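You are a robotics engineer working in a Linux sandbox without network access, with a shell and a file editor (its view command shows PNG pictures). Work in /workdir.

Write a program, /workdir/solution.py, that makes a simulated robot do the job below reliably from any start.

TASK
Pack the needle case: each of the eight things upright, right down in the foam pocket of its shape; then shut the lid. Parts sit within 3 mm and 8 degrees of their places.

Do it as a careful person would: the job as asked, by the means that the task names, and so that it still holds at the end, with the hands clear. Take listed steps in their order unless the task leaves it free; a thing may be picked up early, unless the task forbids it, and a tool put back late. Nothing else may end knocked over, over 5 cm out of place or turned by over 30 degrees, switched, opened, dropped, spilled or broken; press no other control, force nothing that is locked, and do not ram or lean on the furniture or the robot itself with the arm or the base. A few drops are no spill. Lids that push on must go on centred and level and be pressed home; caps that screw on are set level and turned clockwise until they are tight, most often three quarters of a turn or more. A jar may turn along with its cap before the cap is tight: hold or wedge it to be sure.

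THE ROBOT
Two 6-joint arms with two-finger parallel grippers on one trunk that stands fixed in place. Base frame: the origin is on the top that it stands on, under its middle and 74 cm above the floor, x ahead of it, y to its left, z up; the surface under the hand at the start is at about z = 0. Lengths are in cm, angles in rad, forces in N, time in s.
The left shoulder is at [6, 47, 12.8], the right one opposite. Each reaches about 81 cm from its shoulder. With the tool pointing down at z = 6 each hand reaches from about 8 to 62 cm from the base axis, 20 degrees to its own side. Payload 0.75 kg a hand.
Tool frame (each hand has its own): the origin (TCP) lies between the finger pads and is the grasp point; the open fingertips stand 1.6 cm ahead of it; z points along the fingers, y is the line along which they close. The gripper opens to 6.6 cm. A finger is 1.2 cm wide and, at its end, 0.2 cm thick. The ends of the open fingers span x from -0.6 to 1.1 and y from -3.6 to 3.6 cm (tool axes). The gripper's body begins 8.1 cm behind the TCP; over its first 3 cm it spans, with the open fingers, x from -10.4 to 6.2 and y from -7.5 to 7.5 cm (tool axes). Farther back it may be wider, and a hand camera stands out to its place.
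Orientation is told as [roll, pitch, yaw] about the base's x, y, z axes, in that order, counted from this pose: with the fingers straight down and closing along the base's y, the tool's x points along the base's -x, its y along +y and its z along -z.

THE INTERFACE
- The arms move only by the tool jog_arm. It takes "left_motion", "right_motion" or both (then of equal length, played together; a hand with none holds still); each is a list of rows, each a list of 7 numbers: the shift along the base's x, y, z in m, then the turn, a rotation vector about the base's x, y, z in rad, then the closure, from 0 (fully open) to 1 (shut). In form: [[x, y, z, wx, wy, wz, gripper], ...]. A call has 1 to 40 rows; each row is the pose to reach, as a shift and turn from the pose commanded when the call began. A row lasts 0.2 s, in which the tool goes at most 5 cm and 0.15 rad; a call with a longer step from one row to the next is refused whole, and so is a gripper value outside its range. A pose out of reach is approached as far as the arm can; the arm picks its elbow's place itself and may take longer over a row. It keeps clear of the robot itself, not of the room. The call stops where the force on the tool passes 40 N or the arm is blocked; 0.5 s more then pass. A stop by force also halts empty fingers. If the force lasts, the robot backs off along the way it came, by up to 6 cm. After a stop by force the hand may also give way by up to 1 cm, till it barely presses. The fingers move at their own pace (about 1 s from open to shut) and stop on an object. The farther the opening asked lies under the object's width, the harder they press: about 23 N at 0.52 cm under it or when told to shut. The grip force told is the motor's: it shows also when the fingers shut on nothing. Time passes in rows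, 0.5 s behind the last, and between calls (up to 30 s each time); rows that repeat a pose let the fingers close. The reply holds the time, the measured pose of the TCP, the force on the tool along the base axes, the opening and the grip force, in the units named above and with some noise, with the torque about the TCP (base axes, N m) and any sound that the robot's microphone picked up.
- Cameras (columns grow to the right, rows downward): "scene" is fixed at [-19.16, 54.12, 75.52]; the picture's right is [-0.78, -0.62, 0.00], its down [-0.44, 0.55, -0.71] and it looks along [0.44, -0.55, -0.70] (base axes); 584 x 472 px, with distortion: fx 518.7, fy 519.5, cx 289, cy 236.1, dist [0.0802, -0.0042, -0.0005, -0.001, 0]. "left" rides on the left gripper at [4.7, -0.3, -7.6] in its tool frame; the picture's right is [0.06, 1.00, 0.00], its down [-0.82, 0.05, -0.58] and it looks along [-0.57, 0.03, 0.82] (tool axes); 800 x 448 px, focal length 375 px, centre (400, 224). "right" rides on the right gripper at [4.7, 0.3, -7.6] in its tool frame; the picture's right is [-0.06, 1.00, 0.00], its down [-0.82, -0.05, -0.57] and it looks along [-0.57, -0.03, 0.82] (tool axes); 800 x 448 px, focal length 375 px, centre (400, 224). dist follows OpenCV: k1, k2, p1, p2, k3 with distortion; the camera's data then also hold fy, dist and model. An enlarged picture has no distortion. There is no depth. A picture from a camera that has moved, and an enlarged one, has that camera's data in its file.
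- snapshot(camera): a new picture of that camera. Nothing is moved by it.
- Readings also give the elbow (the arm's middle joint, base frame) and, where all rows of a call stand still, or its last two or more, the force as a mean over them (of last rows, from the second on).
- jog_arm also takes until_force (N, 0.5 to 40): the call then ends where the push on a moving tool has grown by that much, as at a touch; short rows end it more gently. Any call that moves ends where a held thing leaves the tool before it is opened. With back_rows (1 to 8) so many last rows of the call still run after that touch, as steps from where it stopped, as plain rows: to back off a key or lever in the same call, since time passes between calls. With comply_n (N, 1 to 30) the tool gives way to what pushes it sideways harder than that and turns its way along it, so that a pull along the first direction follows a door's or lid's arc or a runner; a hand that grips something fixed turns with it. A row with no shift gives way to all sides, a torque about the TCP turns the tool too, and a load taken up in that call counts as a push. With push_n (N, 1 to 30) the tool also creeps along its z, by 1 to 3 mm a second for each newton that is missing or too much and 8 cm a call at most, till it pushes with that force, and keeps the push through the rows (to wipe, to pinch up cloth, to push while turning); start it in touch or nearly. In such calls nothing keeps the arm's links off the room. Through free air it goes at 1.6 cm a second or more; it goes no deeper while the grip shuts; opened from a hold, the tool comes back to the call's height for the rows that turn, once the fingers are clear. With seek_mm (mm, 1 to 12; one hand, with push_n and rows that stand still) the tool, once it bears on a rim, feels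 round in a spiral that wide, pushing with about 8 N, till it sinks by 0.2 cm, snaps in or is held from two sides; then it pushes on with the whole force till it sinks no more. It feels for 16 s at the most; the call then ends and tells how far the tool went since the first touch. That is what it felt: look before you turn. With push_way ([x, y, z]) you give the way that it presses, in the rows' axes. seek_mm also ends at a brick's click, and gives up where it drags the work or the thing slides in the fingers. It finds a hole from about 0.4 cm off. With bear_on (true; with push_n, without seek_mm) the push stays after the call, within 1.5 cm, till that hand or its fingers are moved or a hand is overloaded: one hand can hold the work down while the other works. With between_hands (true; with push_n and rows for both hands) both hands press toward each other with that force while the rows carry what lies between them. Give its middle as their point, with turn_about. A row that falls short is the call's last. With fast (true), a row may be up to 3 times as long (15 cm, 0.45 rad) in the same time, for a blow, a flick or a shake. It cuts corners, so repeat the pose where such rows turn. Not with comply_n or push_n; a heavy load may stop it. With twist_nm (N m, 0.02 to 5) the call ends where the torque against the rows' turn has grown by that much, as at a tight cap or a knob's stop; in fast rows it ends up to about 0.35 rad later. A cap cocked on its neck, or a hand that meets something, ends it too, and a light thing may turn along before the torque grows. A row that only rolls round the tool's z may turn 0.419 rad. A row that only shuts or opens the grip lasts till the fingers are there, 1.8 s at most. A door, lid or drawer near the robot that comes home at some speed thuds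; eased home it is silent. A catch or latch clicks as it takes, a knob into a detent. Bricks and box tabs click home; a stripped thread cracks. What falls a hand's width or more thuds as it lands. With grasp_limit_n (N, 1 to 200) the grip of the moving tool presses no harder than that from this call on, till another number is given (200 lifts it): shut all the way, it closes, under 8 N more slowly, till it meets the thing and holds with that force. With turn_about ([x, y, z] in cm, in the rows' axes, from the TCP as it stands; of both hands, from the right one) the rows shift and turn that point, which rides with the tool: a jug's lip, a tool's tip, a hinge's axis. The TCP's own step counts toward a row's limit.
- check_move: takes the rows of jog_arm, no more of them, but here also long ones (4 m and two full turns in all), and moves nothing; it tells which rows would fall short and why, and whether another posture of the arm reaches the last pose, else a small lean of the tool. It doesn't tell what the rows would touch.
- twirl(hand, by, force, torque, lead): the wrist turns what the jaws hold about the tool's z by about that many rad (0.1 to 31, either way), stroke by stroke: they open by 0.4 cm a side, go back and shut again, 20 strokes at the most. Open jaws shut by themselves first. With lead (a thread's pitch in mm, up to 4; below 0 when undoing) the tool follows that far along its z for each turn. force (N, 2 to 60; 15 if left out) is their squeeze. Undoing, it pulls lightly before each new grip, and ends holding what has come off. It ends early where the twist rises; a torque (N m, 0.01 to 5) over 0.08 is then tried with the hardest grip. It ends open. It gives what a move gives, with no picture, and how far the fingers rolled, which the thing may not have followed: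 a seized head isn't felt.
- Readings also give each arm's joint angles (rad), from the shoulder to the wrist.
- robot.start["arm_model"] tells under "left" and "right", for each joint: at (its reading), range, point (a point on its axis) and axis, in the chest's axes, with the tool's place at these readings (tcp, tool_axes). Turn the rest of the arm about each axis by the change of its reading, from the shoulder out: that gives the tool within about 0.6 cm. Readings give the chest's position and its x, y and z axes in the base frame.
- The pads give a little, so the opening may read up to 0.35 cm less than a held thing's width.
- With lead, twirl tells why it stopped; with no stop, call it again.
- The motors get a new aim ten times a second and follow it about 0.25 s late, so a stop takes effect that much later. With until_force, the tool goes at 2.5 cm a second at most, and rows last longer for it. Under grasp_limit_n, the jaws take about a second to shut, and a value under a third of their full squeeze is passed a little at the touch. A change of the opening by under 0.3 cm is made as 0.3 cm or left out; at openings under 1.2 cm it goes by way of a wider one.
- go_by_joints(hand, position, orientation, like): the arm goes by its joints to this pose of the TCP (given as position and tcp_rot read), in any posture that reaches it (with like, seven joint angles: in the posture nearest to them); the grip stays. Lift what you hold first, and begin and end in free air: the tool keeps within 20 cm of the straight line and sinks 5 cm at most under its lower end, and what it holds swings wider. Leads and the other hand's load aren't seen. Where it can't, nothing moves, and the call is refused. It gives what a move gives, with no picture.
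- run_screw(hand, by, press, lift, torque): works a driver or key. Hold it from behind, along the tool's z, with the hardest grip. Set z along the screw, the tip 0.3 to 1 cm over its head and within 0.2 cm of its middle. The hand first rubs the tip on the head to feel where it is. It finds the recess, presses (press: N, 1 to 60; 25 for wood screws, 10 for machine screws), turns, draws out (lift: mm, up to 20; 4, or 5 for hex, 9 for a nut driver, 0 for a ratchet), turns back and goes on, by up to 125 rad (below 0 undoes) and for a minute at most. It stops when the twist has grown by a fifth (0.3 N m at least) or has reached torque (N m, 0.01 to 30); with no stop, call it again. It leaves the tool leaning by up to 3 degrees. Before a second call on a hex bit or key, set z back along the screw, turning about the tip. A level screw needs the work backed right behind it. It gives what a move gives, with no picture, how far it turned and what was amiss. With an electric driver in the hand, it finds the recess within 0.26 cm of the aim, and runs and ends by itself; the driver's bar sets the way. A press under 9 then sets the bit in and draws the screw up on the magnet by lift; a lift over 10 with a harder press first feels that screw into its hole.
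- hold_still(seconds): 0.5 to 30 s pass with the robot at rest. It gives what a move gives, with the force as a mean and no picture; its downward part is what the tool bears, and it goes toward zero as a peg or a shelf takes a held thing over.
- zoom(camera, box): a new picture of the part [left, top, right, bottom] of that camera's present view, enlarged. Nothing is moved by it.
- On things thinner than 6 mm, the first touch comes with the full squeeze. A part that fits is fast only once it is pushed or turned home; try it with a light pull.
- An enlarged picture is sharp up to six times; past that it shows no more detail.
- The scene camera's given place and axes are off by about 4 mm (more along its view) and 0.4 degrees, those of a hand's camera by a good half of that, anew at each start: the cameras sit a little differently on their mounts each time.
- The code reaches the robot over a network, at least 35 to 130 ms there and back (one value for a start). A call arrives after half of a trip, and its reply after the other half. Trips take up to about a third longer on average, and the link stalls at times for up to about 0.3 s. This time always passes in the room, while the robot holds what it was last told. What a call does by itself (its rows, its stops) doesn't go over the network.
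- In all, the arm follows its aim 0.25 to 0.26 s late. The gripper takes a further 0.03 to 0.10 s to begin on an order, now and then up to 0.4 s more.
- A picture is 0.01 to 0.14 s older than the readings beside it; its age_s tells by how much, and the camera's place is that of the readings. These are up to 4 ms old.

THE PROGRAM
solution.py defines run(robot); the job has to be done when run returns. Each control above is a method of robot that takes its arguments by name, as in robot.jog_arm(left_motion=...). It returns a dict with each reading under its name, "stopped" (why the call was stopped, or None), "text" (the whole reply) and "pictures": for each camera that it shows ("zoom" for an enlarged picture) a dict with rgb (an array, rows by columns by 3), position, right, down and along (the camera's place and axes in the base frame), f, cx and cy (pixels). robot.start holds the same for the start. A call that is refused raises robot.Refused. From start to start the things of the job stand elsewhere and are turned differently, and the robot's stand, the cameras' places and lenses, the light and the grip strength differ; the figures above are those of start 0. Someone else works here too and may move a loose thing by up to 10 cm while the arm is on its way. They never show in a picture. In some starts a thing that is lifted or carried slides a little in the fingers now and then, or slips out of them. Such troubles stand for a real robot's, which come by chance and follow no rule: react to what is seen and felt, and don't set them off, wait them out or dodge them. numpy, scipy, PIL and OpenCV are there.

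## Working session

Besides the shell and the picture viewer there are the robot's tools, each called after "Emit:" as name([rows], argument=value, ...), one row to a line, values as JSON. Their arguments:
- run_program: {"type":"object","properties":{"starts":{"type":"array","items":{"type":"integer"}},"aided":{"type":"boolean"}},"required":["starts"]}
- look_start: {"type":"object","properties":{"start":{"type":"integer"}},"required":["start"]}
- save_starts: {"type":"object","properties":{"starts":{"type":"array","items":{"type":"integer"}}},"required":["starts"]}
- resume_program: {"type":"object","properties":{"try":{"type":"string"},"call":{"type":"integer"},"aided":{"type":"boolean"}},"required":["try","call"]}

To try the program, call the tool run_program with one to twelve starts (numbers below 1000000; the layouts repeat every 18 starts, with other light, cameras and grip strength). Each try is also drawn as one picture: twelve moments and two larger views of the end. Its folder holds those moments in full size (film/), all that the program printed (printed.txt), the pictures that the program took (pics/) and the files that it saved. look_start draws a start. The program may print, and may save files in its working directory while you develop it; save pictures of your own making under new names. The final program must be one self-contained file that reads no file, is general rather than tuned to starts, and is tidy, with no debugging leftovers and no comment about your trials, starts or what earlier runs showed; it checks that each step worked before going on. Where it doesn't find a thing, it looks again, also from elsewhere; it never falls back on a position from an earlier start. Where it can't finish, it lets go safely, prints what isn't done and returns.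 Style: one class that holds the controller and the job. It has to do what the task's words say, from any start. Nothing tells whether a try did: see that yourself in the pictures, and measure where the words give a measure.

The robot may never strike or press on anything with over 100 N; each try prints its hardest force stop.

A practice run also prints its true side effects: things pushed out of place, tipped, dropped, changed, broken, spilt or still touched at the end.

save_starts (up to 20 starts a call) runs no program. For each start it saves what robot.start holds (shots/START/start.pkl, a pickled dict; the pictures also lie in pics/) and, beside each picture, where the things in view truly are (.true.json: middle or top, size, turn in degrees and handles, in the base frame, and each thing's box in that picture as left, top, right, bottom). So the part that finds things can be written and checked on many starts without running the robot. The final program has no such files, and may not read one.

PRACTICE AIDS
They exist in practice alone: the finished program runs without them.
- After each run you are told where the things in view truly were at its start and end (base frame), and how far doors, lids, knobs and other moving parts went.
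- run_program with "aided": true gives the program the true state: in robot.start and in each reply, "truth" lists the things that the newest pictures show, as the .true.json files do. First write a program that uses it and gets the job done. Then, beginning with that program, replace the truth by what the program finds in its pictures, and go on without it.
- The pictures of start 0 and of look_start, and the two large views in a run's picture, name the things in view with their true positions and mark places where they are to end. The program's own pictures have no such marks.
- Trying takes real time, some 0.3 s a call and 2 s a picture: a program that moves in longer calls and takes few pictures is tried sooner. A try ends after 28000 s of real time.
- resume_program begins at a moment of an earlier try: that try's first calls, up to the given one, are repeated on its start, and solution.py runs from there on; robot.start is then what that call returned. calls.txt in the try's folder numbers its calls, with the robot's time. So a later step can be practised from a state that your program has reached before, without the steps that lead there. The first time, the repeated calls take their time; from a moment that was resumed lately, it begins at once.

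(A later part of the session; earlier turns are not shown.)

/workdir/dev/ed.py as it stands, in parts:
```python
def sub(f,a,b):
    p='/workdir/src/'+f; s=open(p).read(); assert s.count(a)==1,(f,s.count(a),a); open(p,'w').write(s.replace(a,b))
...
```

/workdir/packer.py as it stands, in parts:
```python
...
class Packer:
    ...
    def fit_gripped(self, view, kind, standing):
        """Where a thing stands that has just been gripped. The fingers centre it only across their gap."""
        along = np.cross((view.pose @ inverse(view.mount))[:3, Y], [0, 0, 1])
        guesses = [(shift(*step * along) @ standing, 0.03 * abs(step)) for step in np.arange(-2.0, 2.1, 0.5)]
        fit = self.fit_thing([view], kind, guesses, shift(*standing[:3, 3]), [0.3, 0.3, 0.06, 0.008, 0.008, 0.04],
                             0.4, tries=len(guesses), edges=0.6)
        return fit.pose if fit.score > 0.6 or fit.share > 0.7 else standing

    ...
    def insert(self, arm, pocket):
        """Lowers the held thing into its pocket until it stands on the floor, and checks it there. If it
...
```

```bash
cd /workdir && cat src/50_plan.py src/70_lid.py; cat dev/whole.py; cat dev/odd.py; cat dev/finals.py
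```

```text
    # ------------------------------------------------------------------------------------------ choosing grips

    def holds(self, arm, thing, grips, taking, but=None, leeway=0.0):
        """For each grip, the lowest price of taking or leaving a thing with it, the tool's pose and the gap.

        To take a thing from the table, the fingers may stand askew to it; it then turns as they close.
        """
        leeway += self.leeway
        may_turn = taking and thing.kind.turns != ROUND and not self.support(middle(thing))
        skews = np.array([0, -0.25, 0.25, -0.5, 0.5] if may_turn else [0])
        spun = moved(thing.pose @ shift(z=thing.kind.half[Z]), np.outer(skews, [0, 0, 0, 0, 0, 1]))
        stands = (spun @ shift(z=-thing.kind.half[Z]))[:, None] @ alike(thing.kind)
        poses = stands.reshape(-1, 1, 4, 4) @ np.array([grip.pose for grip in grips])
        skews, widths = np.repeat(np.abs(skews), thing.kind.turns)[:, None], np.array([grip.width for grip in grips])
        gaps = np.minimum(widths + (TAKING_ROOM if taking else LEAVING_ROOM) + 4 * skews, OPEN)
        lean = np.arccos(np.clip(-poses[..., Z, Z], -1, 1))
        sight = poses[..., :2, :3] @ (self.hands[arm].mount - PINCH)[:3, 3] / 10
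        end_on = np.exp(-(length(sight) / 0.3) ** 2)
        prices = 3 * lean ** 2 + 1.5 * end_on + 14 * skews + 0.3 * length(poses[..., :3, X] - self.tool(arm)[:3, X])
        prices[(lean > 1.2 + leeway) | (np.abs(poses[..., Z, Y]) > 0.35) | (widths + 5 * skews > 6)] = np.inf
        for stage in (poses, self.before(poses)):
            good = np.isfinite(prices)
            prices[good] += self.strain(arm, stage[good], gaps[good], self.obstacles(but), leeway)
        best = prices.argmin(0), np.arange(len(grips))
        return prices[best] + [grip.price / 2 for grip in grips], poses[best], gaps[best]

    def before(self, poses):
        """From where the hand comes to tool poses: over the case from above, elsewhere along its fingers."""
        over_case = self.support((poses @ PINCH)[..., :3, 3]) > 0
        return np.where(over_case[..., None, None], HOVER @ poses, poses @ BACK)

    def plan(self, thing, pocket):
        """The best next move of a thing toward a pocket: into it, or to a place on the table from which it
        can be gripped better. Its price is infinite if there is none."""
        kind, seat = thing.kind, self.seated(pocket)
        takes = {arm: self.holds(arm, thing, kind.grips, True, thing)[0]
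                 + pocket.failures * self.random.uniform(0, 1.5, len(kind.grips)) for arm in ARMS}
        gives = {arm: self.holds(arm, seat, kind.grips, False, thing)[0] for arm in ARMS}
        direct = {arm: takes[arm] + gives[arm] for arm in ARMS}
        arm = min(ARMS, key=lambda arm: direct[arm].min())
        best = Record(price=direct[arm].min(), arm=arm, thing=thing, pocket=pocket, goal=seat, direct=True,
                      grip=kind.grips[direct[arm].argmin()])
        ideal = 9 + sum(min(prices.min() for prices in ends.values()) for ends in (takes, gives))
        if best.price <= ideal:
            return best
        grip_poses = alike(kind)[:, None] @ np.array([grip.pose for grip in kind.grips])

        def link(ends, stop, taking):
            """The lowest price, with arm and grip, for a move between one of the ends and the stop."""
            options = [(np.inf, None, None)]
            lean = np.arccos(np.clip(-(stop.pose @ grip_poses)[..., Z, Z], -1, 1)).min(0)
            for arm, prices in ends.items():
                rough = np.where(lean < 1.2, prices + 3 * lean ** 2, np.inf)
                chosen = [index for index in np.argsort(rough)[:40] if np.isfinite(rough[index])]
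                if chosen:
                    totals = prices[chosen] + self.holds(arm, stop, [kind.grips[i] for i in chosen], taking, thing)[0]
                    options.append((totals.min(), arm, kind.grips[chosen[totals.argmin()]]))
            return min(options, key=lambda option: option[0])

        ways = resting(kind)
        steps_now = max(ways, key=lambda way: np.abs(way[0][Z, :2]) @ np.abs(thing.pose[Z, :2])
                        + way[0][Z, Z] * thing.pose[Z, Z])[1]
        ways = [way for way in ways if steps_now - 1 <= way[1] <= steps_now]
        for count, place in enumerate(self.free_places(thing, 200)):
            lying, steps = ways[count % len(ways)]
            stop = Record(kind=kind, pose=place @ lying)
            first, arm, grip = link(takes, stop, False)
            if first + 6 < best.price:
                handy = min(length(place[:2, 3] - [32, side * 27]) for side in SIDE.values())
                onward = 30 * (steps + 1) + handy / 2 if steps_now else np.inf
                price = 6 + first + min(link(gives, stop, True)[0], onward)
                if price < best.price:
                    best = Record(price=price, arm=arm, thing=thing, pocket=pocket, goal=stop, direct=False, grip=grip)
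            if best.price < ideal + 0.1 * count:
                break
        return best

    def free_places(self, thing, count):
        """Poses on the table, turned at random, where there is room for a thing."""
        spots = self.random.uniform([12, -42, 3], [54, 42, 3], (6 * count, 3))
        spots = spots[distances(spots, self.obstacles(thing)[1:]) > length(thing.kind.half) + 3][:count]
        return shift(spots[:, X], spots[:, Y]) @ turn(Z, self.random.uniform(0, 2 * np.pi, len(spots)))

    def is_open(self, pocket, thing):
        """Whether no loose thing but this one lies in or across a pocket."""
        edge = pocket_edge(pocket.kind)[0]
        mouth = carry(self.seated(pocket).pose, np.vstack([edge, edge / 2]) + [0, 0, FOAM_Z + 0.5 - pocket.seat[Z, 3]])
        return distances(mouth, [thing_box(other) for other in self.loose if other is not thing]).min() > 0

    def next_move(self):
        """The move to make next. Things that lie about in the case come first, then the pockets that are
        hard to reach. Pockets that gave trouble more than once come later. If there is no move, the things
        are to be looked at again, and less room is asked for."""
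        def rank(pocket, thing):
            place = self.seated(pocket).pose[:2, 3]
            reach = min(length(place - [SHOULDER_X, side * SHOULDER_Y]) for side in SIDE.values())
            if self.support(middle(thing)):
                return pocket.failures // 2 - 2, 0.0
            return pocket.failures // 2, -reach

        pairs = [(pocket, thing) for pocket in self.pockets for thing in self.loose
                 if thing.kind is pocket.kind and not pocket.filled and self.is_open(pocket, thing)]
        for turn_rank in sorted({rank(*pair) for pair in pairs}):
            move = min((self.plan(thing, pocket) for pocket, thing in pairs if rank(pocket, thing) == turn_rank),
                       key=lambda move: move.price)
            if np.isfinite(move.price):
                return move
        self.setbacks, self.leeway = self.setbacks + 2, min(self.leeway + 0.25, 0.5)
        for thing in self.loose:
            thing.sure = False
        raise self.Trouble('no thing can be taken to its pocket')

    # ------------------------------------------------------------------------------------------ the lid

    def swing_lid(self):
        """Pushes the lid over with shut fingers that follow its outside."""
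        count, angles = 3000, np.linspace(LID_OPEN + 0.25, 0.15, 25)
        x, inset, yaw = self.random.uniform([-11, 1.0, 0], [11, 2.5, 2 * np.pi], (count, 3)).T[..., None]
        leans = self.random.normal(size=(2, count, 1, 6)) * [0, 0, 0, 1, 1, 0]
        leans *= self.random.uniform(0, 0.6, (count, 1, 1))
        share = np.linspace(0, 1, len(angles))[:, None]
        strokes = nudge(leans[0] * (1 - share) + 0.6 * leans[1] * share) @ turn(Z, yaw) @ DOWN
        strokes[..., :3, 3] = (self.lid_pose(angles) @ shift(x, inset - LID_LENGTH, LID_DEPTH + 0.2))[..., :3, 3]
        strokes = strokes @ inverse(PINCH)
        facing = -(strokes[..., :3, Z] * self.lid_pose(angles)[:, :3, Z]).sum(-1)
        basic = 4 * np.maximum(0.55 - facing.min(1), 0) + (0.15 * np.abs(x) + np.abs(inset - 2))[:, 0]
        options = []
        for arm in ARMS:
            joints = solve_joints(arm, strokes)
            good = (reserve(joints).min(1) > 0.05) & (np.abs(np.diff(joints, axis=1)).max((1, 2)) < 0.12)
            good = np.flatnonzero(good)[:400]
            gaps, boxes = np.zeros((len(good), len(angles))), self.room_boxes() + self.case_boxes() + self.thing_boxes()
            prices = (basic[good] + self.strain(arm, strokes[good], gaps, boxes).mean(1)
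                      + self.strain(arm, strokes[good, 0], gaps[:, 0], self.obstacles()))
            options += [(price, arm, index) for price, index in zip(prices, good) if np.isfinite(price)]
        if not options:
            raise self.Trouble('no hand can reach behind the lid')
        _, arm, index = min(options)
        self.set_gap(arm, 0)
        self.travel(arm, strokes[index, 0])
        self.clicked = False
        self.drive(arm, solve_joints(arm, strokes[index, 1:]), free=False)
        self.lid_angle = 0.0
        self.retreat(arm, HOVER @ self.tool(arm))

    def match_lid(self, view):
        """How well a view shows the lid lying flat, with its white label and bright corners, somewhere near
        the case's last place. Gives the best score up to one, and the case's pose for it."""
        cell, brightness = 0.3, view.image.mean(2)
        x, y = np.meshgrid(cell * np.arange(-44, 45), cell * np.arange(-26, 27), indexing='ij')
        pattern = (np.abs(x) < 6.5) * (np.abs(y) < 1.8) + 0.7 * (np.abs(x) > CASE_X - 1.7) * (np.abs(y) > CASE_Y - 1.7)
        points = grid(cell * np.arange(-94, 95), cell * np.arange(-76, 77), [HINGE[Z, 3] + LID_DEPTH + 0.2])
        matches = []
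        for frame in self.case_pose() @ turn(Z, np.arange(-0.6, 0.61, 0.03)):
            flat = sample(brightness, pixels_of(view, carry(frame, points)).reshape(189, -1, 2))
            flat = cv2.morphologyEx(flat, cv2.MORPH_CLOSE, np.ones((3, 3)))
            scores = cv2.matchTemplate(flat, pattern.astype(np.float32), cv2.TM_CCOEFF_NORMED)
            _, score, _, (column, row) = cv2.minMaxLoc(scores)
            matches.append((score, frame @ shift(cell * (row - 50), cell * (column - 50))))
        return max(matches, key=lambda match: match[0])

    def locate_lid(self):
        """Whether one of the cameras sees that the lid is down. If the case seems to have moved, the hands'
        cameras have the last word on where it is, for they are the better calibrated."""
        sighted = None
        for camera in ('scene',) + ARMS:
            for arm in ARMS:
                self.park(arm)
            if camera == 'scene':
                view = self.look(camera)
            else:
                targets = carry(self.case_pose(), grid(range(-18, 19, 4), range(-14, 15, 4), [9]))
                poses, seen = self.viewpoints(camera, targets, 30, 45)
                view = self.visit(camera, poses, seen.mean(1))
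            score, pose = self.match_lid(view)
            if score > 0.75:
                if length(change(self.case_pose(), pose) * [1, 1, 1, 0, 0, 10]) < 1:
                    return True
                sighted = pose
                if camera != 'scene':
                    break
        if sighted is not None:
            self.put_case(sighted)
        return sighted is not None

    def press_lid(self):
        """Presses on the front of the lid, ever harder, until its catch clicks. Without a click it counts as
        shut only if it lies flat under the hardest push."""
        count = 1500
        x, azimuth, lean, yaw = self.random.uniform([-5, 0, 0, 0], [5, 2 * np.pi, 0.7, 2 * np.pi], (count, 4)).T
        poses = (self.lid_pose(0.0) @ shift(x, 1.6 - LID_LENGTH, LID_DEPTH) @ turn(Z, azimuth) @ turn(Y, lean)
                 @ turn(Z, yaw) @ DOWN @ inverse(PINCH))
        prices = {arm: self.strain(arm, shift(z=2.5) @ poses, np.zeros(count), self.obstacles())
                  + np.where(reserve(solve_joints(arm, shift(z=-8) @ poses)) > 0, 0, np.inf)
                  + 8 * lean ** 2 + 0.3 * np.abs(x) for arm in ARMS}
        arm = min(ARMS, key=lambda arm: prices[arm].min())
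        if np.isinf(prices[arm].min()):
            raise self.Trouble('no hand can reach the front of the lid')
        pose = poses[prices[arm].argmin()]
        self.set_gap(arm, 0)
        self.travel(arm, shift(z=2.5) @ pose)
        self.settle(arm, shift(z=1.5) @ pose, 0.2)
        for depth in np.arange(0.3, 8.0, 0.5):
            path = solve_joints(arm, shift(z=np.array([0.5, 0.25, 0]) - depth) @ pose)
            self.drive(arm, path, free=False, may_stop=True)
            height, stopped = change(pose @ PINCH, self.tool(arm) @ PINCH)[Z], bool(self.reading['stopped'])
            if self.clicked or stopped or height < -0.6:
                break
        heights = np.linspace(height if stopped else -depth, 2.5, 12)
        self.drive(arm, solve_joints(arm, shift(z=heights) @ pose), free=False)
        if not self.clicked and not (stopped and abs(height) < 0.4):
            raise self.Trouble('the catch of the lid does not take')

    def shut_lid(self):
        """Checks once more that every thing sits right, swings the lid down and presses it home."""
        if self.lid_angle:
            for pocket in self.pockets:
                self.check(pocket, self.look_at(self.seated(pocket)))
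            self.swing_lid()
        if not self.clicked:
            if not self.locate_lid():
                self.lid_angle = LID_OPEN
                raise self.Trouble('the lid did not come down')
            self.press_lid()
        self.shut = True
import sys; sys.path.insert(0,'/workdir/dev')
from wrap import *
def run(robot):
    d=Dev(robot)
    try: d.work()
    except Exception: traceback.print_exc(file=LOG); print(traceback.format_exc()[-400:])
    d.p('END',[int(k.filled) for k in d.pockets],d.shut,'setbacks',d.setbacks,'cpu %.0f'%time.process_time())
    print('END',sum(k.filled for k in d.pockets),d.shut,'setbacks',d.setbacks)
    pickle.dump({k:v for k,v in d.__dict__.items() if k in('bias','doubt','walls','whites')},open('state.pkl','wb'))
import sys,re,glob
for run in sys.argv[1:]:
  for d in sorted(glob.glob(f'/workdir/runs/{run}*'),key=lambda d:(d.split('_')[0],int(d.split('start')[1].split('_')[0]))):
    print('#',d.split('/')[-1]); last=''
    for l in open(d+'/log.txt'):
        l=l.rstrip()
        if 'MOVE' in l: last=l
        n=[float(x) for x in re.findall(r'-?\d+\.\d*',l)]
        odd=any(w in l for w in('STOPPED','DROP','Setback','LID 1','TRUECASE','EXAMINE','SLIP','False','WRONG','RELAY',' at ','Traceback','Error','thud','reach','END','Not done','UP[')) 
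        if 'Setback: dropped' in l or ' at fall' in l or 'every row' in l or ' at command' in l or 'case scene' in l: odd=False
        if '] case ' in l and int(l[1:l.index(']')])<60: odd=False
        if ' held ' in l and 'err' in l:
            e=[float(x) for x in l.split('err [')[1].split(']')[0].split()]; odd|=max(abs(e[0]),abs(e[1]))>.17
        if ' obs ' in l and odd: l=l.split('(')[0].rsplit(' ',1)[0]+' '+' '.join(x for x in re.findall(r'\w+\([^)]*\)',l) if any(w in x for w in('WRONG','UP','?')))
        if odd:
            if last and last!=l: print('  ',last[:70])
            last=''; print('  ',re.sub(r' +',' ',l)[:170])
import sys,glob,os,cv2,numpy as np
rows=[]
for d in sys.argv[2:]:
    F=sorted(glob.glob(f'/workdir/runs/{d}/pics/*zoom*.png'),key=lambda f:int(os.path.basename(f).split('_')[0]))[-8:]
    ims=[]
    for f in F:
        im=cv2.imread(f); im=np.clip(im*1.25,0,255).astype(np.uint8); s=min(236/im.shape[1],150/im.shape[0]); im=cv2.resize(im,None,fx=s,fy=s,interpolation=cv2.INTER_AREA)
        c=np.zeros((152,238,3),np.uint8); c[:im.shape[0],:im.shape[1]]=im; ims.append(c)
    r=np.hstack(ims); cv2.putText(r,d.split('start')[1],(2,145),0,.5,(0,255,255),1); rows.append(r)
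cv2.imwrite(sys.argv[1],np.vstack(rows),[cv2.IMWRITE_JPEG_QUALITY,88])
```

```bash
cd /workdir && python3 - <<'E'
import sys; sys.path.insert(0,'dev')
from ed import *
sub('60_handling.py' if False else 'src/60_handling.py' if False else '60_handling.py','fit.score > 0.6 or fit.share > 0.7 else standing','fit.score > 0.55 or fit.share > 0.7 else standing') if False else None
E
cat dev/ed.py; sed -i 's/fit.score > 0.6 or fit.share > 0.7 else standing/fit.score > 0.55 or fit.share > 0.7 else standing/' src/60_handling.py && bash dev/build.sh && cp packer.py dev/cand3.py && cat dev/wrap.py | head -150; cp dev/whole.py solution.py
```

```text
def sub(f,a,b):
    p='/workdir/src/'+f; s=open(p).read(); assert s.count(a)==1,(f,s.count(a),a); open(p,'w').write(s.replace(a,b))
def cut(f,a,b,new):
    """replaces from the start of a up to (not including) b"""
    p='/workdir/src/'+f; s=open(p).read(); assert s.count(a)==1,(f,s.count(a),a); i=s.index(a); j=s.index(b,i+1) if b else len(s); open(p,'w').write(s[:i]+new+s[j:])
import sys, time, pickle, traceback, builtins; sys.path.insert(0,'/workdir')
from packer import *
import packer
np.set_printoptions(precision=2,suppress=True,linewidth=200)
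NAME={k.name:k for k in KINDS}
LOG=open('log.txt','w')
def log(*a): print(*a,file=LOG,flush=True)
packer.print=log
def short(k): return k.name.split()[-1]
class Spy:
    """counts calls and keeps the newest truth"""
    def __init__(s,r): s.r=r; s.start=r.start; s.n=0; s.truth=r.start.get('truth'); s.Refused=r.Refused; s.case=[t for t in s.truth or [] if t['name']=='needle case']
    def __getattr__(s,name):
        def f(**kw):
            s.n+=1; o=getattr(s.r,name)(**kw)
            if o.get('truth') is not None:
                s.truth=o['truth']; c=[t for t in s.truth if t['name']=='needle case']
                if c and s.case and (c[0]['centre'],c[0]['yaw'])!=(s.case[0]['centre'],s.case[0]['yaw']): log(f'[{s.n}] TRUECASE moved',s.case[0]['centre'],s.case[0]['yaw'],c[0]['centre'],c[0]['yaw'])
                s.case=c or s.case
                for t in s.truth:
                    if 'now' in t and abs(t['now']-s.__dict__.get('lid',110))>.15: log(f'[{s.n}] LID',t['now']); s.lid=t['now']
            if o.get('stopped'): log(f'[{s.n}] STOPPED',o['stopped'][:90])
            t=[l for l in o['text'].split('\n') if 'every row' not in l and any(w in l for w in ('reach','sound','hear','click','thud'))]
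            if t: log(f'[{s.n}] TEXT',t)
            return o
        return f
class Dev(Packer):
    pics=True; verbose=False
    def __init__(s,robot):
        super().__init__(Spy(robot)); s.k=0; s.lastfit=None
    def p(s,*a): log(f'[{s.robot.n}]',*a)
    def true_of(s,kind,near):
        c=[t for t in (s.robot.truth or []) if t['name']==kind.name]
        return min(c,key=lambda t:length(np.array(t['centre'])-near)) if c else None
    def look(s,camera):
        v=super().look(camera); v.n=s.robot.n; s.lastview=v; return v
    def look_closer(s,view,thing,*a):
        v=super().look_closer(view,thing,*a); v.n=s.robot.n; s.lastview=v; return v
    def save(s,view,tag,fits=(),case=False):
        if not s.pics: return
        im=np.clip(view.image[:,:,::-1]*1.2,0,255).astype(np.uint8).copy()
        for f in fits:
            for P,uv,c in s.silhouette(view,f.kind,f.pose): cv2.polylines(im,[cv2.convexHull(np.clip(uv*16,-99999,99999).astype(np.int32))],True,(255,255,0),1,shift=4)
        if case and s.case_known:
            C=s.case_pose(); P,_,y=case_edges(carry(inverse(C),view.pose[:3,3])[0],[k for k in s.pockets if not k.filled]); P=carry(C,P); ok=s.shows(view,P,s.lid_boxes(s.lid_angle))
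            for u in pixels_of(view,P[ok]): cv2.circle(im,(int(round(u[0])),int(round(u[1]))),1,(255,0,255),-1)
        cv2.imwrite(f'd{getattr(view,"n",0):04d}_{tag}.jpg',im,[cv2.IMWRITE_JPEG_QUALITY,80])
    def fit_case(s,view,guess=None):
        b=s.case_pose(); v0=view.pose.copy(); ok=super().fit_case(view,guess); n=packer.converge.last[2:]
        if n[1]>40 and (s.verbose or (not ok and n[1]>90) or length(change(b,s.case_pose())[:2])>.3): s.p('case',view.camera,ok,int(n[0]),n[1],'cam',change(v0,view.pose)*[1,1,1,57,57,57],'case',change(b,s.case_pose())[[0,1,5]]*[1,1,57])
        if (not ok and n[1]>80): s.save(view,'case',case=True)
        return ok
    def tell(s,t):
        m=middle(t); tr=s.true_of(t.kind,m); tilt=np.degrees(np.arccos(np.clip(t.pose[2,2],-1,1)))
        return '%s(%.1f,%.1f %.2f/%.1f%s%s%s%s)'%(short(t.kind),m[0],m[1],t.score,t.seen,'' if t.sure else '?','' if tilt<10 else ' UP%s'%t.pose[:3,2].round(1),' err%.1f'%length(m-tr['centre']) if tr else '',' WRONG%d'%tr['tilt'] if tr and abs(tr['tilt']-tilt)>10 else '')
    def observe(s,view,*a):
        th=super().observe(view,*a)
        s.p('obs',view.camera,*map(s.tell,th)); s.save(view,'obs',th); return th
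    def look_at(s,*a):
        v=super().look_at(*a); s.seenfrom=getattr(s,'seenfrom',[])[-2:]+[v]; return v
    def examine(s,thing):
        n=len(s.loose)
        try: super().examine(thing)
        finally:
            ok=len(s.loose)==n
            s.p('EXAMINE',s.tell(s.loose[-1]) if ok else 'lost',*['%.3f-%.2f'%(f.merit,s.sinking(f)) for f in s.fits[-5:]])
            for v in s.seenfrom: s.save(v,'exam',s.loose[-1:] if ok else [s.lastfit])
            if s.pics: pickle.dump(dict(views=[{k:(x.astype(np.float16) if k=='image' else x) for k,x in vars(v).items() if k not in('smooth','masks')} for v in s.seenfrom],thing=(thing.kind.name,thing.pose),bias=s.bias,filled=[k.filled for k in s.pockets],truth=s.true_of(thing.kind,middle(thing))),open(f'exam{s.robot.n}.pkl','wb'))
    def fit_thing(s,*a,**k):
        f=super().fit_thing(*a,**k); s.prevfit=s.lastfit; s.lastfit=f; s.fits=getattr(s,'fits',[])[-5:]+[f]; return f
    def measure_held(s,arm):
        h=s.hands[arm].held; b=h.pose.copy()
        try: return super().measure_held(arm)
        finally:
            if s.holding(arm) and not sys.exc_info()[0]:
                v=s.lastview; f=Record(kind=h.kind,pose=v.pose@inverse(v.mount)@h.pose); m=middle(f); tr=s.true_of(h.kind,m); A,B=s.prevfit,s.lastfit; Hh=shift(z=h.kind.half[2])
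                s.p('held',short(h.kind),'SLIP' if h.anchor is h.pose else '','%.2f/%d/%.2f %.2f/%d/%.2f'%(A.score,A.fitting,A.share,B.score,B.fitting,B.share),'d',change(b@Hh,h.pose@Hh)[[0,1,2,4]]*[1,1,1,57],*(['err',s.rel(m)-s.trel(tr['centre']),'tilt %.1f vs'%np.degrees(np.arccos(min(1,f.pose[2,2]))),tr['tilt']] if tr else []))
                s.save(v,'held',[f],True)
    def rel(s,m): return carry(inverse(s.case_pose()),m)[0]
    def trel(s,m): return carry(inverse(truecase(s.robot.case)),m)[0]
    def press(s,arm,pose,height):
        n=s.robot.n; ok=super().press(arm,pose,height); s.p('press %.1f'%height,ok,s.robot.n-n,change(pose@PINCH,s.tool(arm)@PINCH)[:3]); return ok
    def sits_right(s,pocket,view):
        ok=super().sits_right(pocket,view); views=[view]
        f=s.lastfit; seat=s.seated(pocket); tr=s.true_of(pocket.kind,middle(seat))
        s.p('CHECK',short(pocket.kind),ok,'%.2f'%f.score,change(seat.pose,f.pose)[:5]*[1,1,1,57,57],*(['true',s.trel(tr['centre'])-s.rel(middle(seat)),tr['tilt']] if tr else []),'share %.2f'%f.share)
        s.save(views[-1],'check',[f],True); return ok
    def settle(s,arm,pose,*a,**k):
        n=s.robot.n; m=super().settle(arm,pose,*a,**k)
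        if s.verbose or length(m[:2])>.2: s.p('settle',s.robot.n-n,m)
        return m
    def glide(s,arm,pose,pace=0.7,free=True):
        super().glide(arm,pose,pace,free)
        if not free and (s.verbose or length(change(pose@PINCH,s.tool(arm)@PINCH)[:2])>.35): s.p('contact glide',change(pose@PINCH,s.tool(arm)@PINCH)*[1,1,1,57,57,57],s.reading[arm+'_ft_force'])
    def next_move(s):
        m=super().next_move(); pk=m.pocket
        if m: s.p('=== MOVE',short(pk.kind),m.arm,'%.1f'%m.price,'direct' if m.direct else 'RELAY %s %s'%(m.goal.pose[:3,3],m.goal.pose[:3,2]),'w',m.grip.width,'lean %.0f'%np.degrees(np.arccos(-m.grip.pose[2,2])))
        return m
    def advance(s):
        try: super().advance()
        except Exception as e:
            if not isinstance(e,s.Trouble): log('CRASH',traceback.format_exc()); builtins.print('CRASH',repr(e))
            s.p('at',' < '.join(f.name for f in traceback.extract_tb(sys.exc_info()[2])[::-1] if 'wrap' not in f.filename)); raise
    def dump(s,tag,**extra):
        flat=lambda t:t and dict(vars(t),kind=t.kind.name)
        pickle.dump(dict(reading={k:v for k,v in s.reading.items() if k!='pictures'},bias=s.bias,doubt=s.doubt,walls=s.walls,loose=[flat(t) for t in s.loose],filled=[k.filled for k in s.pockets],lid=s.lid_angle,hands={a:dict(vars(h),held=flat(h.held)) for a,h in s.hands.items()},**extra),open(f'{tag}{s.robot.n}.pkl','wb'))
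    def route(s,arm,goal):
        try: way=super().route(arm,goal)
        except s.Trouble: s.dump('route',arm=arm,goal=goal); raise
        s.dump('way',arm=arm,way=way); return way
    def swing_lid(s): s.p('=== LID'); super().swing_lid()
_cv=packer.converge
def _conv(*a,**k): _conv.last=_cv(*a,**k); return _conv.last
packer.converge=_conv
def truecase(T):
    c=[t for t in T if t['name']=='needle case'][0]; return shift(*c['centre'][:2])@turn(Z,np.radians(c['yaw']))@shift(0,1.4)
```

Emit:
run_program(starts=[3015,2111,2112,2113,2114,2115], aided=true)

```text
start 3015: the program ran to its end; ended at 775 s after 350 calls; force stops 0; side effects: none; picture: runs/053_start3015/film.png
truly, at the start (base frame, cm): needle case middle [39.2, -7.3, 2.3], turned 74.0 degrees; record weight middle [41.0, -35.0, 2.0], turned 73.0 degrees; record centre middle [12.1, -35.0, 1.3], turned 97.0 degrees; stylus cleaner bottle middle [42.2, 16.8, 2.8], turned -131.0 degrees; record brush middle [12.3, -25.5, 1.7], turned -159.0 degrees; stylus box middle [16.4, 6.9, 1.7], turned -48.0 degrees; stylus box middle [27.1, -39.7, 1.7], turned 133.0 degrees; music drive middle [30.6, 17.0, 2.2], turned 71.0 degrees; needle case lid middle [24.6, -3.1, 11.6], turned to 110.0 degrees (shut 0.0, open 110.0)
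truly, at the end (base frame, cm): needle case middle [39.2, -7.3, 2.3], turned 74.0 degrees; record weight middle [32.1, -14.5, 4.8], turned 110.0 degrees; record centre middle [35.6, -1.8, 4.5], turned -149.0 degrees; record centre middle [34.0, -7.8, 4.5], turned -8.0 degrees; stylus cleaner bottle middle [36.8, 3.5, 4.0], turned -134.0 degrees; record brush middle [39.3, -14.9, 4.3], turned 74.0 degrees; stylus box middle [41.2, -7.5, 4.3], turned -16.0 degrees; stylus box middle [42.7, -2.6, 4.3], turned -106.0 degrees; music drive middle [43.6, 2.1, 4.0], turned 75.0 degrees; needle case lid middle [38.0, -6.9, 7.3], turned to -0.0 degrees (shut 0.0, open 110.0)
truly, parts that move: needle case lid turns from 0 (shut) to 110 (open) degrees: 110 at the start, -0 to 110 on the way, -0 at the end
END 8 True setbacks 1

start 2111: the program ran to its end; ended at 763 s after 377 calls; force stops 0; side effects: none; picture: runs/053_start2111/film.png
truly, at the start (base frame, cm): needle case middle [43.3, -4.7, 2.3], turned 61.0 degrees; record weight middle [22.6, -20.7, 2.0], turned -135.0 degrees; record centre middle [16.5, 34.0, 1.3], turned -8.0 degrees; record centre middle [38.3, -30.6, 1.3], turned 48.0 degrees; stylus cleaner bottle middle [31.4, 25.4, 2.8], turned -19.0 degrees; record brush middle [26.3, -32.9, 1.7], turned 175.0 degrees; stylus box middle [41.4, 37.0, 1.7], turned 89.0 degrees; stylus box middle [49.9, -31.5, 1.7], turned -56.0 degrees; music drive middle [23.9, 42.9, 2.2], turned 77.0 degrees
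truly, at the end (base frame, cm): needle case middle [43.3, -4.7, 2.3], turned 61.0 degrees; record weight middle [34.8, -10.2, 4.8], turned -81.0 degrees; record centre middle [38.1, -4.0, 4.5], turned 26.0 degrees; record centre middle [41.1, 1.4, 4.5], turned 77.0 degrees; stylus cleaner bottle middle [43.4, 6.5, 4.0], turned -22.0 degrees; record brush middle [41.8, -12.2, 4.3], turned 61.0 degrees; stylus box middle [45.4, -5.2, 4.3], turned 61.0 degrees; stylus box middle [47.8, -0.9, 4.3], turned -28.0 degrees; music drive middle [49.9, 3.5, 4.0], turned 61.0 degrees; needle case lid middle [42.2, -4.0, 7.3], turned to -0.0 degrees (shut 0.0, open 110.0)
truly, parts that move: needle case lid turns from 0 (shut) to 110 (open) degrees: 110 at the start, -0 to 110 on the way, -0 at the end
END 8 True setbacks 0

start 2112: the program ran to its end; ended at 933 s after 405 calls; force stops 0; side effects: none; picture: runs/053_start2112/film.png
truly, at the start (base frame, cm): needle case middle [29.1, 0.6, 2.3], turned -159.0 degrees; record weight middle [5.8, -10.9, 2.0], turned -23.0 degrees; record centre middle [12.6, 25.2, 1.3], turned -88.0 degrees; record centre middle [20.7, -28.3, 1.3], turned -116.0 degrees; stylus cleaner bottle middle [28.3, 29.1, 2.8], turned -156.0 degrees; record brush middle [42.7, -24.1, 1.7], turned 132.0 degrees; stylus box middle [21.8, 25.8, 1.7], turned 131.0 degrees; stylus box middle [41.7, -37.6, 1.7], turned -120.0 degrees; music drive middle [34.8, 18.6, 2.2], turned -129.0 degrees; needle case lid middle [34.6, -13.6, 11.6], turned to 110.0 degrees (shut 0.0, open 110.0)
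truly, at the end (base frame, cm): needle case middle [29.1, 0.6, 2.3], turned -159.0 degrees; record weight middle [39.2, -0.6, 4.8], turned -1.0 degrees; record centre middle [32.7, -3.4, 4.5], turned -97.0 degrees; record centre middle [27.0, -5.4, 4.5], turned 87.0 degrees; stylus cleaner bottle middle [21.8, -7.9, 4.0], turned 174.0 degrees; record brush middle [35.1, 5.4, 4.3], turned 21.0 degrees; stylus box middle [23.3, 0.5, 4.3], turned 111.0 degrees; stylus box middle [27.9, 2.5, 4.3], turned -159.0 degrees; music drive middle [18.8, -1.6, 4.0], turned -159.0 degrees; needle case lid middle [29.5, -0.6, 7.3], turned to -0.0 degrees (shut 0.0, open 110.0)
truly, parts that move: needle case lid turns from 0 (shut) to 110 (open) degrees: 110 at the start, -0 to 110 on the way, -0 at the end
END 8 True setbacks 1

start 2113: the program ran to its end; ended at 781 s after 378 calls; force stops 0; side effects: none; picture: runs/053_start2113/film.png
truly, at the start (base frame, cm): needle case middle [37.2, 3.3, 2.3], turned -164.0 degrees; record weight middle [13.8, 4.2, 2.0], turned -172.0 degrees; record centre middle [5.1, 10.7, 1.3], turned 16.0 degrees; record centre middle [46.8, -15.3, 1.3], turned -148.0 degrees; stylus cleaner bottle middle [33.3, 33.2, 2.8], turned 19.0 degrees; record brush middle [7.0, -24.7, 1.7], turned -128.0 degrees; stylus box middle [21.9, 22.5, 1.7], turned -34.0 degrees; stylus box middle [13.1, -3.6, 1.7], turned 109.0 degrees; music drive middle [10.7, 34.0, 2.2], turned -72.0 degrees; needle case lid middle [41.3, -11.3, 11.6], turned to 110.0 degrees (shut 0.0, open 110.0)
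truly, at the end (base frame, cm): needle case middle [37.2, 3.3, 2.3], turned -164.0 degrees; record centre middle [40.4, -1.0, 4.5], turned 59.0 degrees; record centre middle [34.5, -2.5, 4.5], turned 96.0 degrees; stylus cleaner bottle middle [29.3, -4.4, 4.0], turned -11.0 degrees; record brush middle [43.6, 7.5, 4.3], turned 16.0 degrees; stylus box middle [36.3, 5.2, 4.3], turned 16.0 degrees; stylus box middle [31.5, 3.8, 4.3], turned 105.0 degrees; music drive middle [26.8, 2.2, 4.0], turned 16.0 degrees; needle case lid middle [37.5, 2.1, 7.3], turned to -0.0 degrees (shut 0.0, open 110.0)
truly, parts that move: needle case lid turns from 0 (shut) to 110 (open) degrees: 110 at the start, -0 to 110 on the way, -0 at the end
END 8 True setbacks 1

start 2114: the program ran to its end; ended at 915 s after 399 calls; force stops 0; side effects: none; picture: runs/053_start2114/film.png
truly, at the start (base frame, cm): needle case middle [51.7, -5.8, 2.3], turned 154.0 degrees; record weight middle [38.1, -47.7, 2.0], turned -171.0 degrees; record centre middle [19.3, 33.4, 1.3], turned 87.0 degrees; record centre middle [23.3, -8.4, 1.3], turned -137.0 degrees; stylus cleaner bottle middle [51.7, 15.1, 2.8], turned -107.0 degrees; record brush middle [21.1, -20.7, 1.7], turned -19.0 degrees; stylus box middle [25.7, 9.4, 1.7], turned -123.0 degrees; stylus box middle [26.5, -34.4, 1.7], turned -99.0 degrees; music drive middle [36.2, 13.9, 2.2], turned 78.0 degrees; needle case lid middle [45.0, -19.4, 11.6], turned to 110.0 degrees (shut 0.0, open 110.0)
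truly, at the end (base frame, cm): needle case middle [51.7, -5.8, 2.3], turned 154.0 degrees; record weight middle [57.6, -14.1, 4.8], turned -151.0 degrees; record centre middle [45.8, -8.3, 4.5], turned -30.0 degrees; record centre middle [51.3, -11.0, 4.5], turned -145.0 degrees; stylus cleaner bottle middle [40.6, -6.1, 4.0], turned -100.0 degrees; record brush middle [59.3, -7.1, 4.3], turned -26.0 degrees; stylus box middle [47.8, -1.5, 4.3], turned 153.0 degrees; stylus box middle [52.2, -3.6, 4.3], turned -26.0 degrees; music drive middle [43.2, 0.4, 4.0], turned -26.0 degrees
truly, parts that move: needle case lid turns from 0 (shut) to 110 (open) degrees: 110 at the start, -0 to 110 on the way, -0 at the end
END 8 True setbacks 2

start 2115: the program ran to its end; ended at 691 s after 340 calls; force stops 0; side effects: none; picture: runs/053_start2115/film.png
truly, at the start (base frame, cm): needle case middle [39.2, -7.3, 2.3], turned 74.0 degrees; record weight middle [41.0, -35.0, 2.0], turned 73.0 degrees; record centre middle [28.3, 34.3, 1.3], turned -138.0 degrees; record centre middle [12.1, -35.0, 1.3], turned 97.0 degrees; stylus cleaner bottle middle [42.2, 16.8, 2.8], turned -131.0 degrees; record brush middle [12.3, -25.5, 1.7], turned -159.0 degrees; stylus box middle [16.4, 6.9, 1.7], turned -48.0 degrees; stylus box middle [27.1, -39.7, 1.7], turned 133.0 degrees; music drive middle [30.6, 17.0, 2.2], turned 71.0 degrees; needle case lid middle [24.6, -3.1, 11.6], turned to 110.0 degrees (shut 0.0, open 110.0)
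truly, at the end (base frame, cm): needle case middle [39.2, -7.3, 2.3], turned 74.0 degrees; record centre middle [35.7, -1.8, 4.5], turned -149.0 degrees; record centre middle [33.9, -7.8, 4.5], turned -15.0 degrees; stylus cleaner bottle middle [36.9, 3.6, 4.0], turned -131.0 degrees; record brush middle [39.4, -14.9, 4.3], turned -106.0 degrees; stylus box middle [41.4, -7.4, 4.3], turned -16.0 degrees; stylus box middle [42.7, -2.5, 4.3], turned -106.0 degrees; music drive middle [43.7, 2.2, 4.0], turned 74.0 degrees; needle case lid middle [38.0, -6.9, 7.3], turned to -0.0 degrees (shut 0.0, open 110.0)
truly, parts that move: needle case lid turns from 0 (shut) to 110 (open) degrees: 110 at the start, -0 to 110 on the way, -0 at the end
END 8 True setbacks 0
```

```bash
cd /workdir && python3 dev/odd.py 053 | head -90
```

```text
# 053_start2111
   [44] === MOVE drive left 4.7 direct w 1.6 lean 20
   [79] CHECK drive False 0.92 [-0.11 0.08 0.02 3.83 7.79] true [0.07 0. 0. ] 0 share 0.88
   [136] === MOVE box left 10.9 RELAY [12.97 -7.93 0. ] [0. 0. 1.] w 3.2 lean 10
   [218] === MOVE centre left 13.0 RELAY [12.01 17.32 0. ] [0. 0. 1.] w 3.8 lean 0
   [301] === MOVE weight right 1.9 direct w 2.4 lean 10
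   [373] LID 1.8
   [377] END [1, 1, 1, 1, 1, 1, 1, 1] True setbacks 0 cpu 48
# 053_start2112
   [248] === MOVE centre right 4.0 direct w 3.8 lean 10
   [262] STOPPED stopped in row 11 (right hand): the held thing left the tool; the commanded pose is now th
   Setback: the right arm did not finish its move (stopped in row 11 (right hand): the held thing left the tool).
   [281] EXAMINE centre(20.3,-28.7 0.90/1.0 err0.3) 0.998-0.00 0.985-0.00 0.984-0.00 0.968-0.00 0.963-0.00
   [316] === MOVE bottle left 1.4 direct w 1.6 lean 10
   [405] END [1, 1, 1, 1, 1, 1, 1, 1] True setbacks 1 cpu 75
# 053_start2113
   [101] === MOVE brush right 7.7 direct w 2.2 lean 30
   [122] held brush SLIP 0.89/67/0.50 0.89/110/0.83 d [ 0.2 -0.14 0.13 3.39] err [ 0.07 -0.01 0. ] tilt 4.9 vs 5
   [132] CHECK brush False 0.88 [ 0.18 0.1 0.33 0.79 -4.97] true [-0.03 -0.04 0.3 ] 5 share 0.81
   [135] held brush SLIP 0.87/74/0.56 0.88/114/0.87 d [-0.12 -0.02 -0.03 -4.43] err [ 0.05 0. -0.05] tilt 4.4 vs 4
   [238] === MOVE drive left 7.8 direct w 5.8 lean 10
   [255] STOPPED stopped in row 11 (left hand): the held thing left the tool; the commanded pose is now the
   Setback: the left arm did not finish its move (stopped in row 11 (left hand): the held thing left the tool).
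   [259] obs left drive(11.9,24.7 0.83/1.0? err1.7 WRONG90)
   [278] EXAMINE drive(11.6,25.5 0.92/1.0 UP[ 0.5 -0.8 0. ] err1.2) 1.022-0.00 1.004-0.00 1.005-0.00 0.989-0.00 0.990-0.00
   [278] === MOVE drive left 13.8 direct w 5.8 lean 45
   [280] obs left drive(11.6,25.6 0.92/1.0 UP[ 0.5 -0.8 0. ] err1.1)
   [303] === MOVE bottle left 1.6 direct w 1.6 lean 10
   [378] END [1, 1, 1, 1, 1, 1, 1, 1] True setbacks 1 cpu 59
# 053_start2114
   [45] === MOVE brush left 15.6 direct w 2.2 lean 50
   [59] at hold < bring < insert < advance
   Setback: the left hand has no room for the record brush.
   [83] EXAMINE brush(14.2,-21.6 0.88/1.0 err0.3) 0.980-0.00 0.959-0.00 0.959-0.00 0.897-0.02 0.944-0.00
   [120] === MOVE box right 5.4 direct w 3.2 lean 20
   [149] CHECK box False 0.90 [ 0.03 0.1 0.24 -0.51 -0.17] true [ 0.12 -0.1 0. ] 0 share 0.96
   [248] === MOVE centre right 4.7 direct w 3.8 lean 5
   [253] at hold < take < advance
   Setback: the right hand has no room for the record centre.
   [314] === MOVE bottle left 2.1 direct w 1.6 lean 20
   [393] LID 1.9
   [394] LID 1.7
   [399] END [1, 1, 1, 1, 1, 1, 1, 1] True setbacks 2 cpu 58
# 053_start2115
   [69] === MOVE box right 3.3 direct w 3.2 lean 10
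   [92] press 1.0 False 3 [0.16 0.34 1.58]
   [262] === MOVE weight right 1.8 direct w 2.4 lean 10
   [336] LID 1.7
   [340] END [1, 1, 1, 1, 1, 1, 1, 1] True setbacks 0 cpu 39
# 053_start3015
   [229] === MOVE brush right 3.6 direct w 2.2 lean 5
   [233] at take < advance
   Setback: the record brush is not where it was.
   [248] EXAMINE brush(17.9,-30.1 0.88/1.0 err0.7) 1.002-0.00 0.978-0.00 0.977-0.00 0.852-0.31 0.962-0.00
   [248] === MOVE brush right 4.0 direct w 2.2 lean 5
   [263] held brush SLIP 0.78/64/0.64 0.79/80/0.78 d [-0.14 -0.02 0.02 -1.28] err [ 0.06 0.03 -0.05] tilt 1.0 vs 0
   [273] === MOVE weight right 1.8 direct w 2.4 lean 10
   [344] LID 1.9
   [346] LID 1.6
   [350] END [1, 1, 1, 1, 1, 1, 1, 1] True setbacks 1 cpu 57
```

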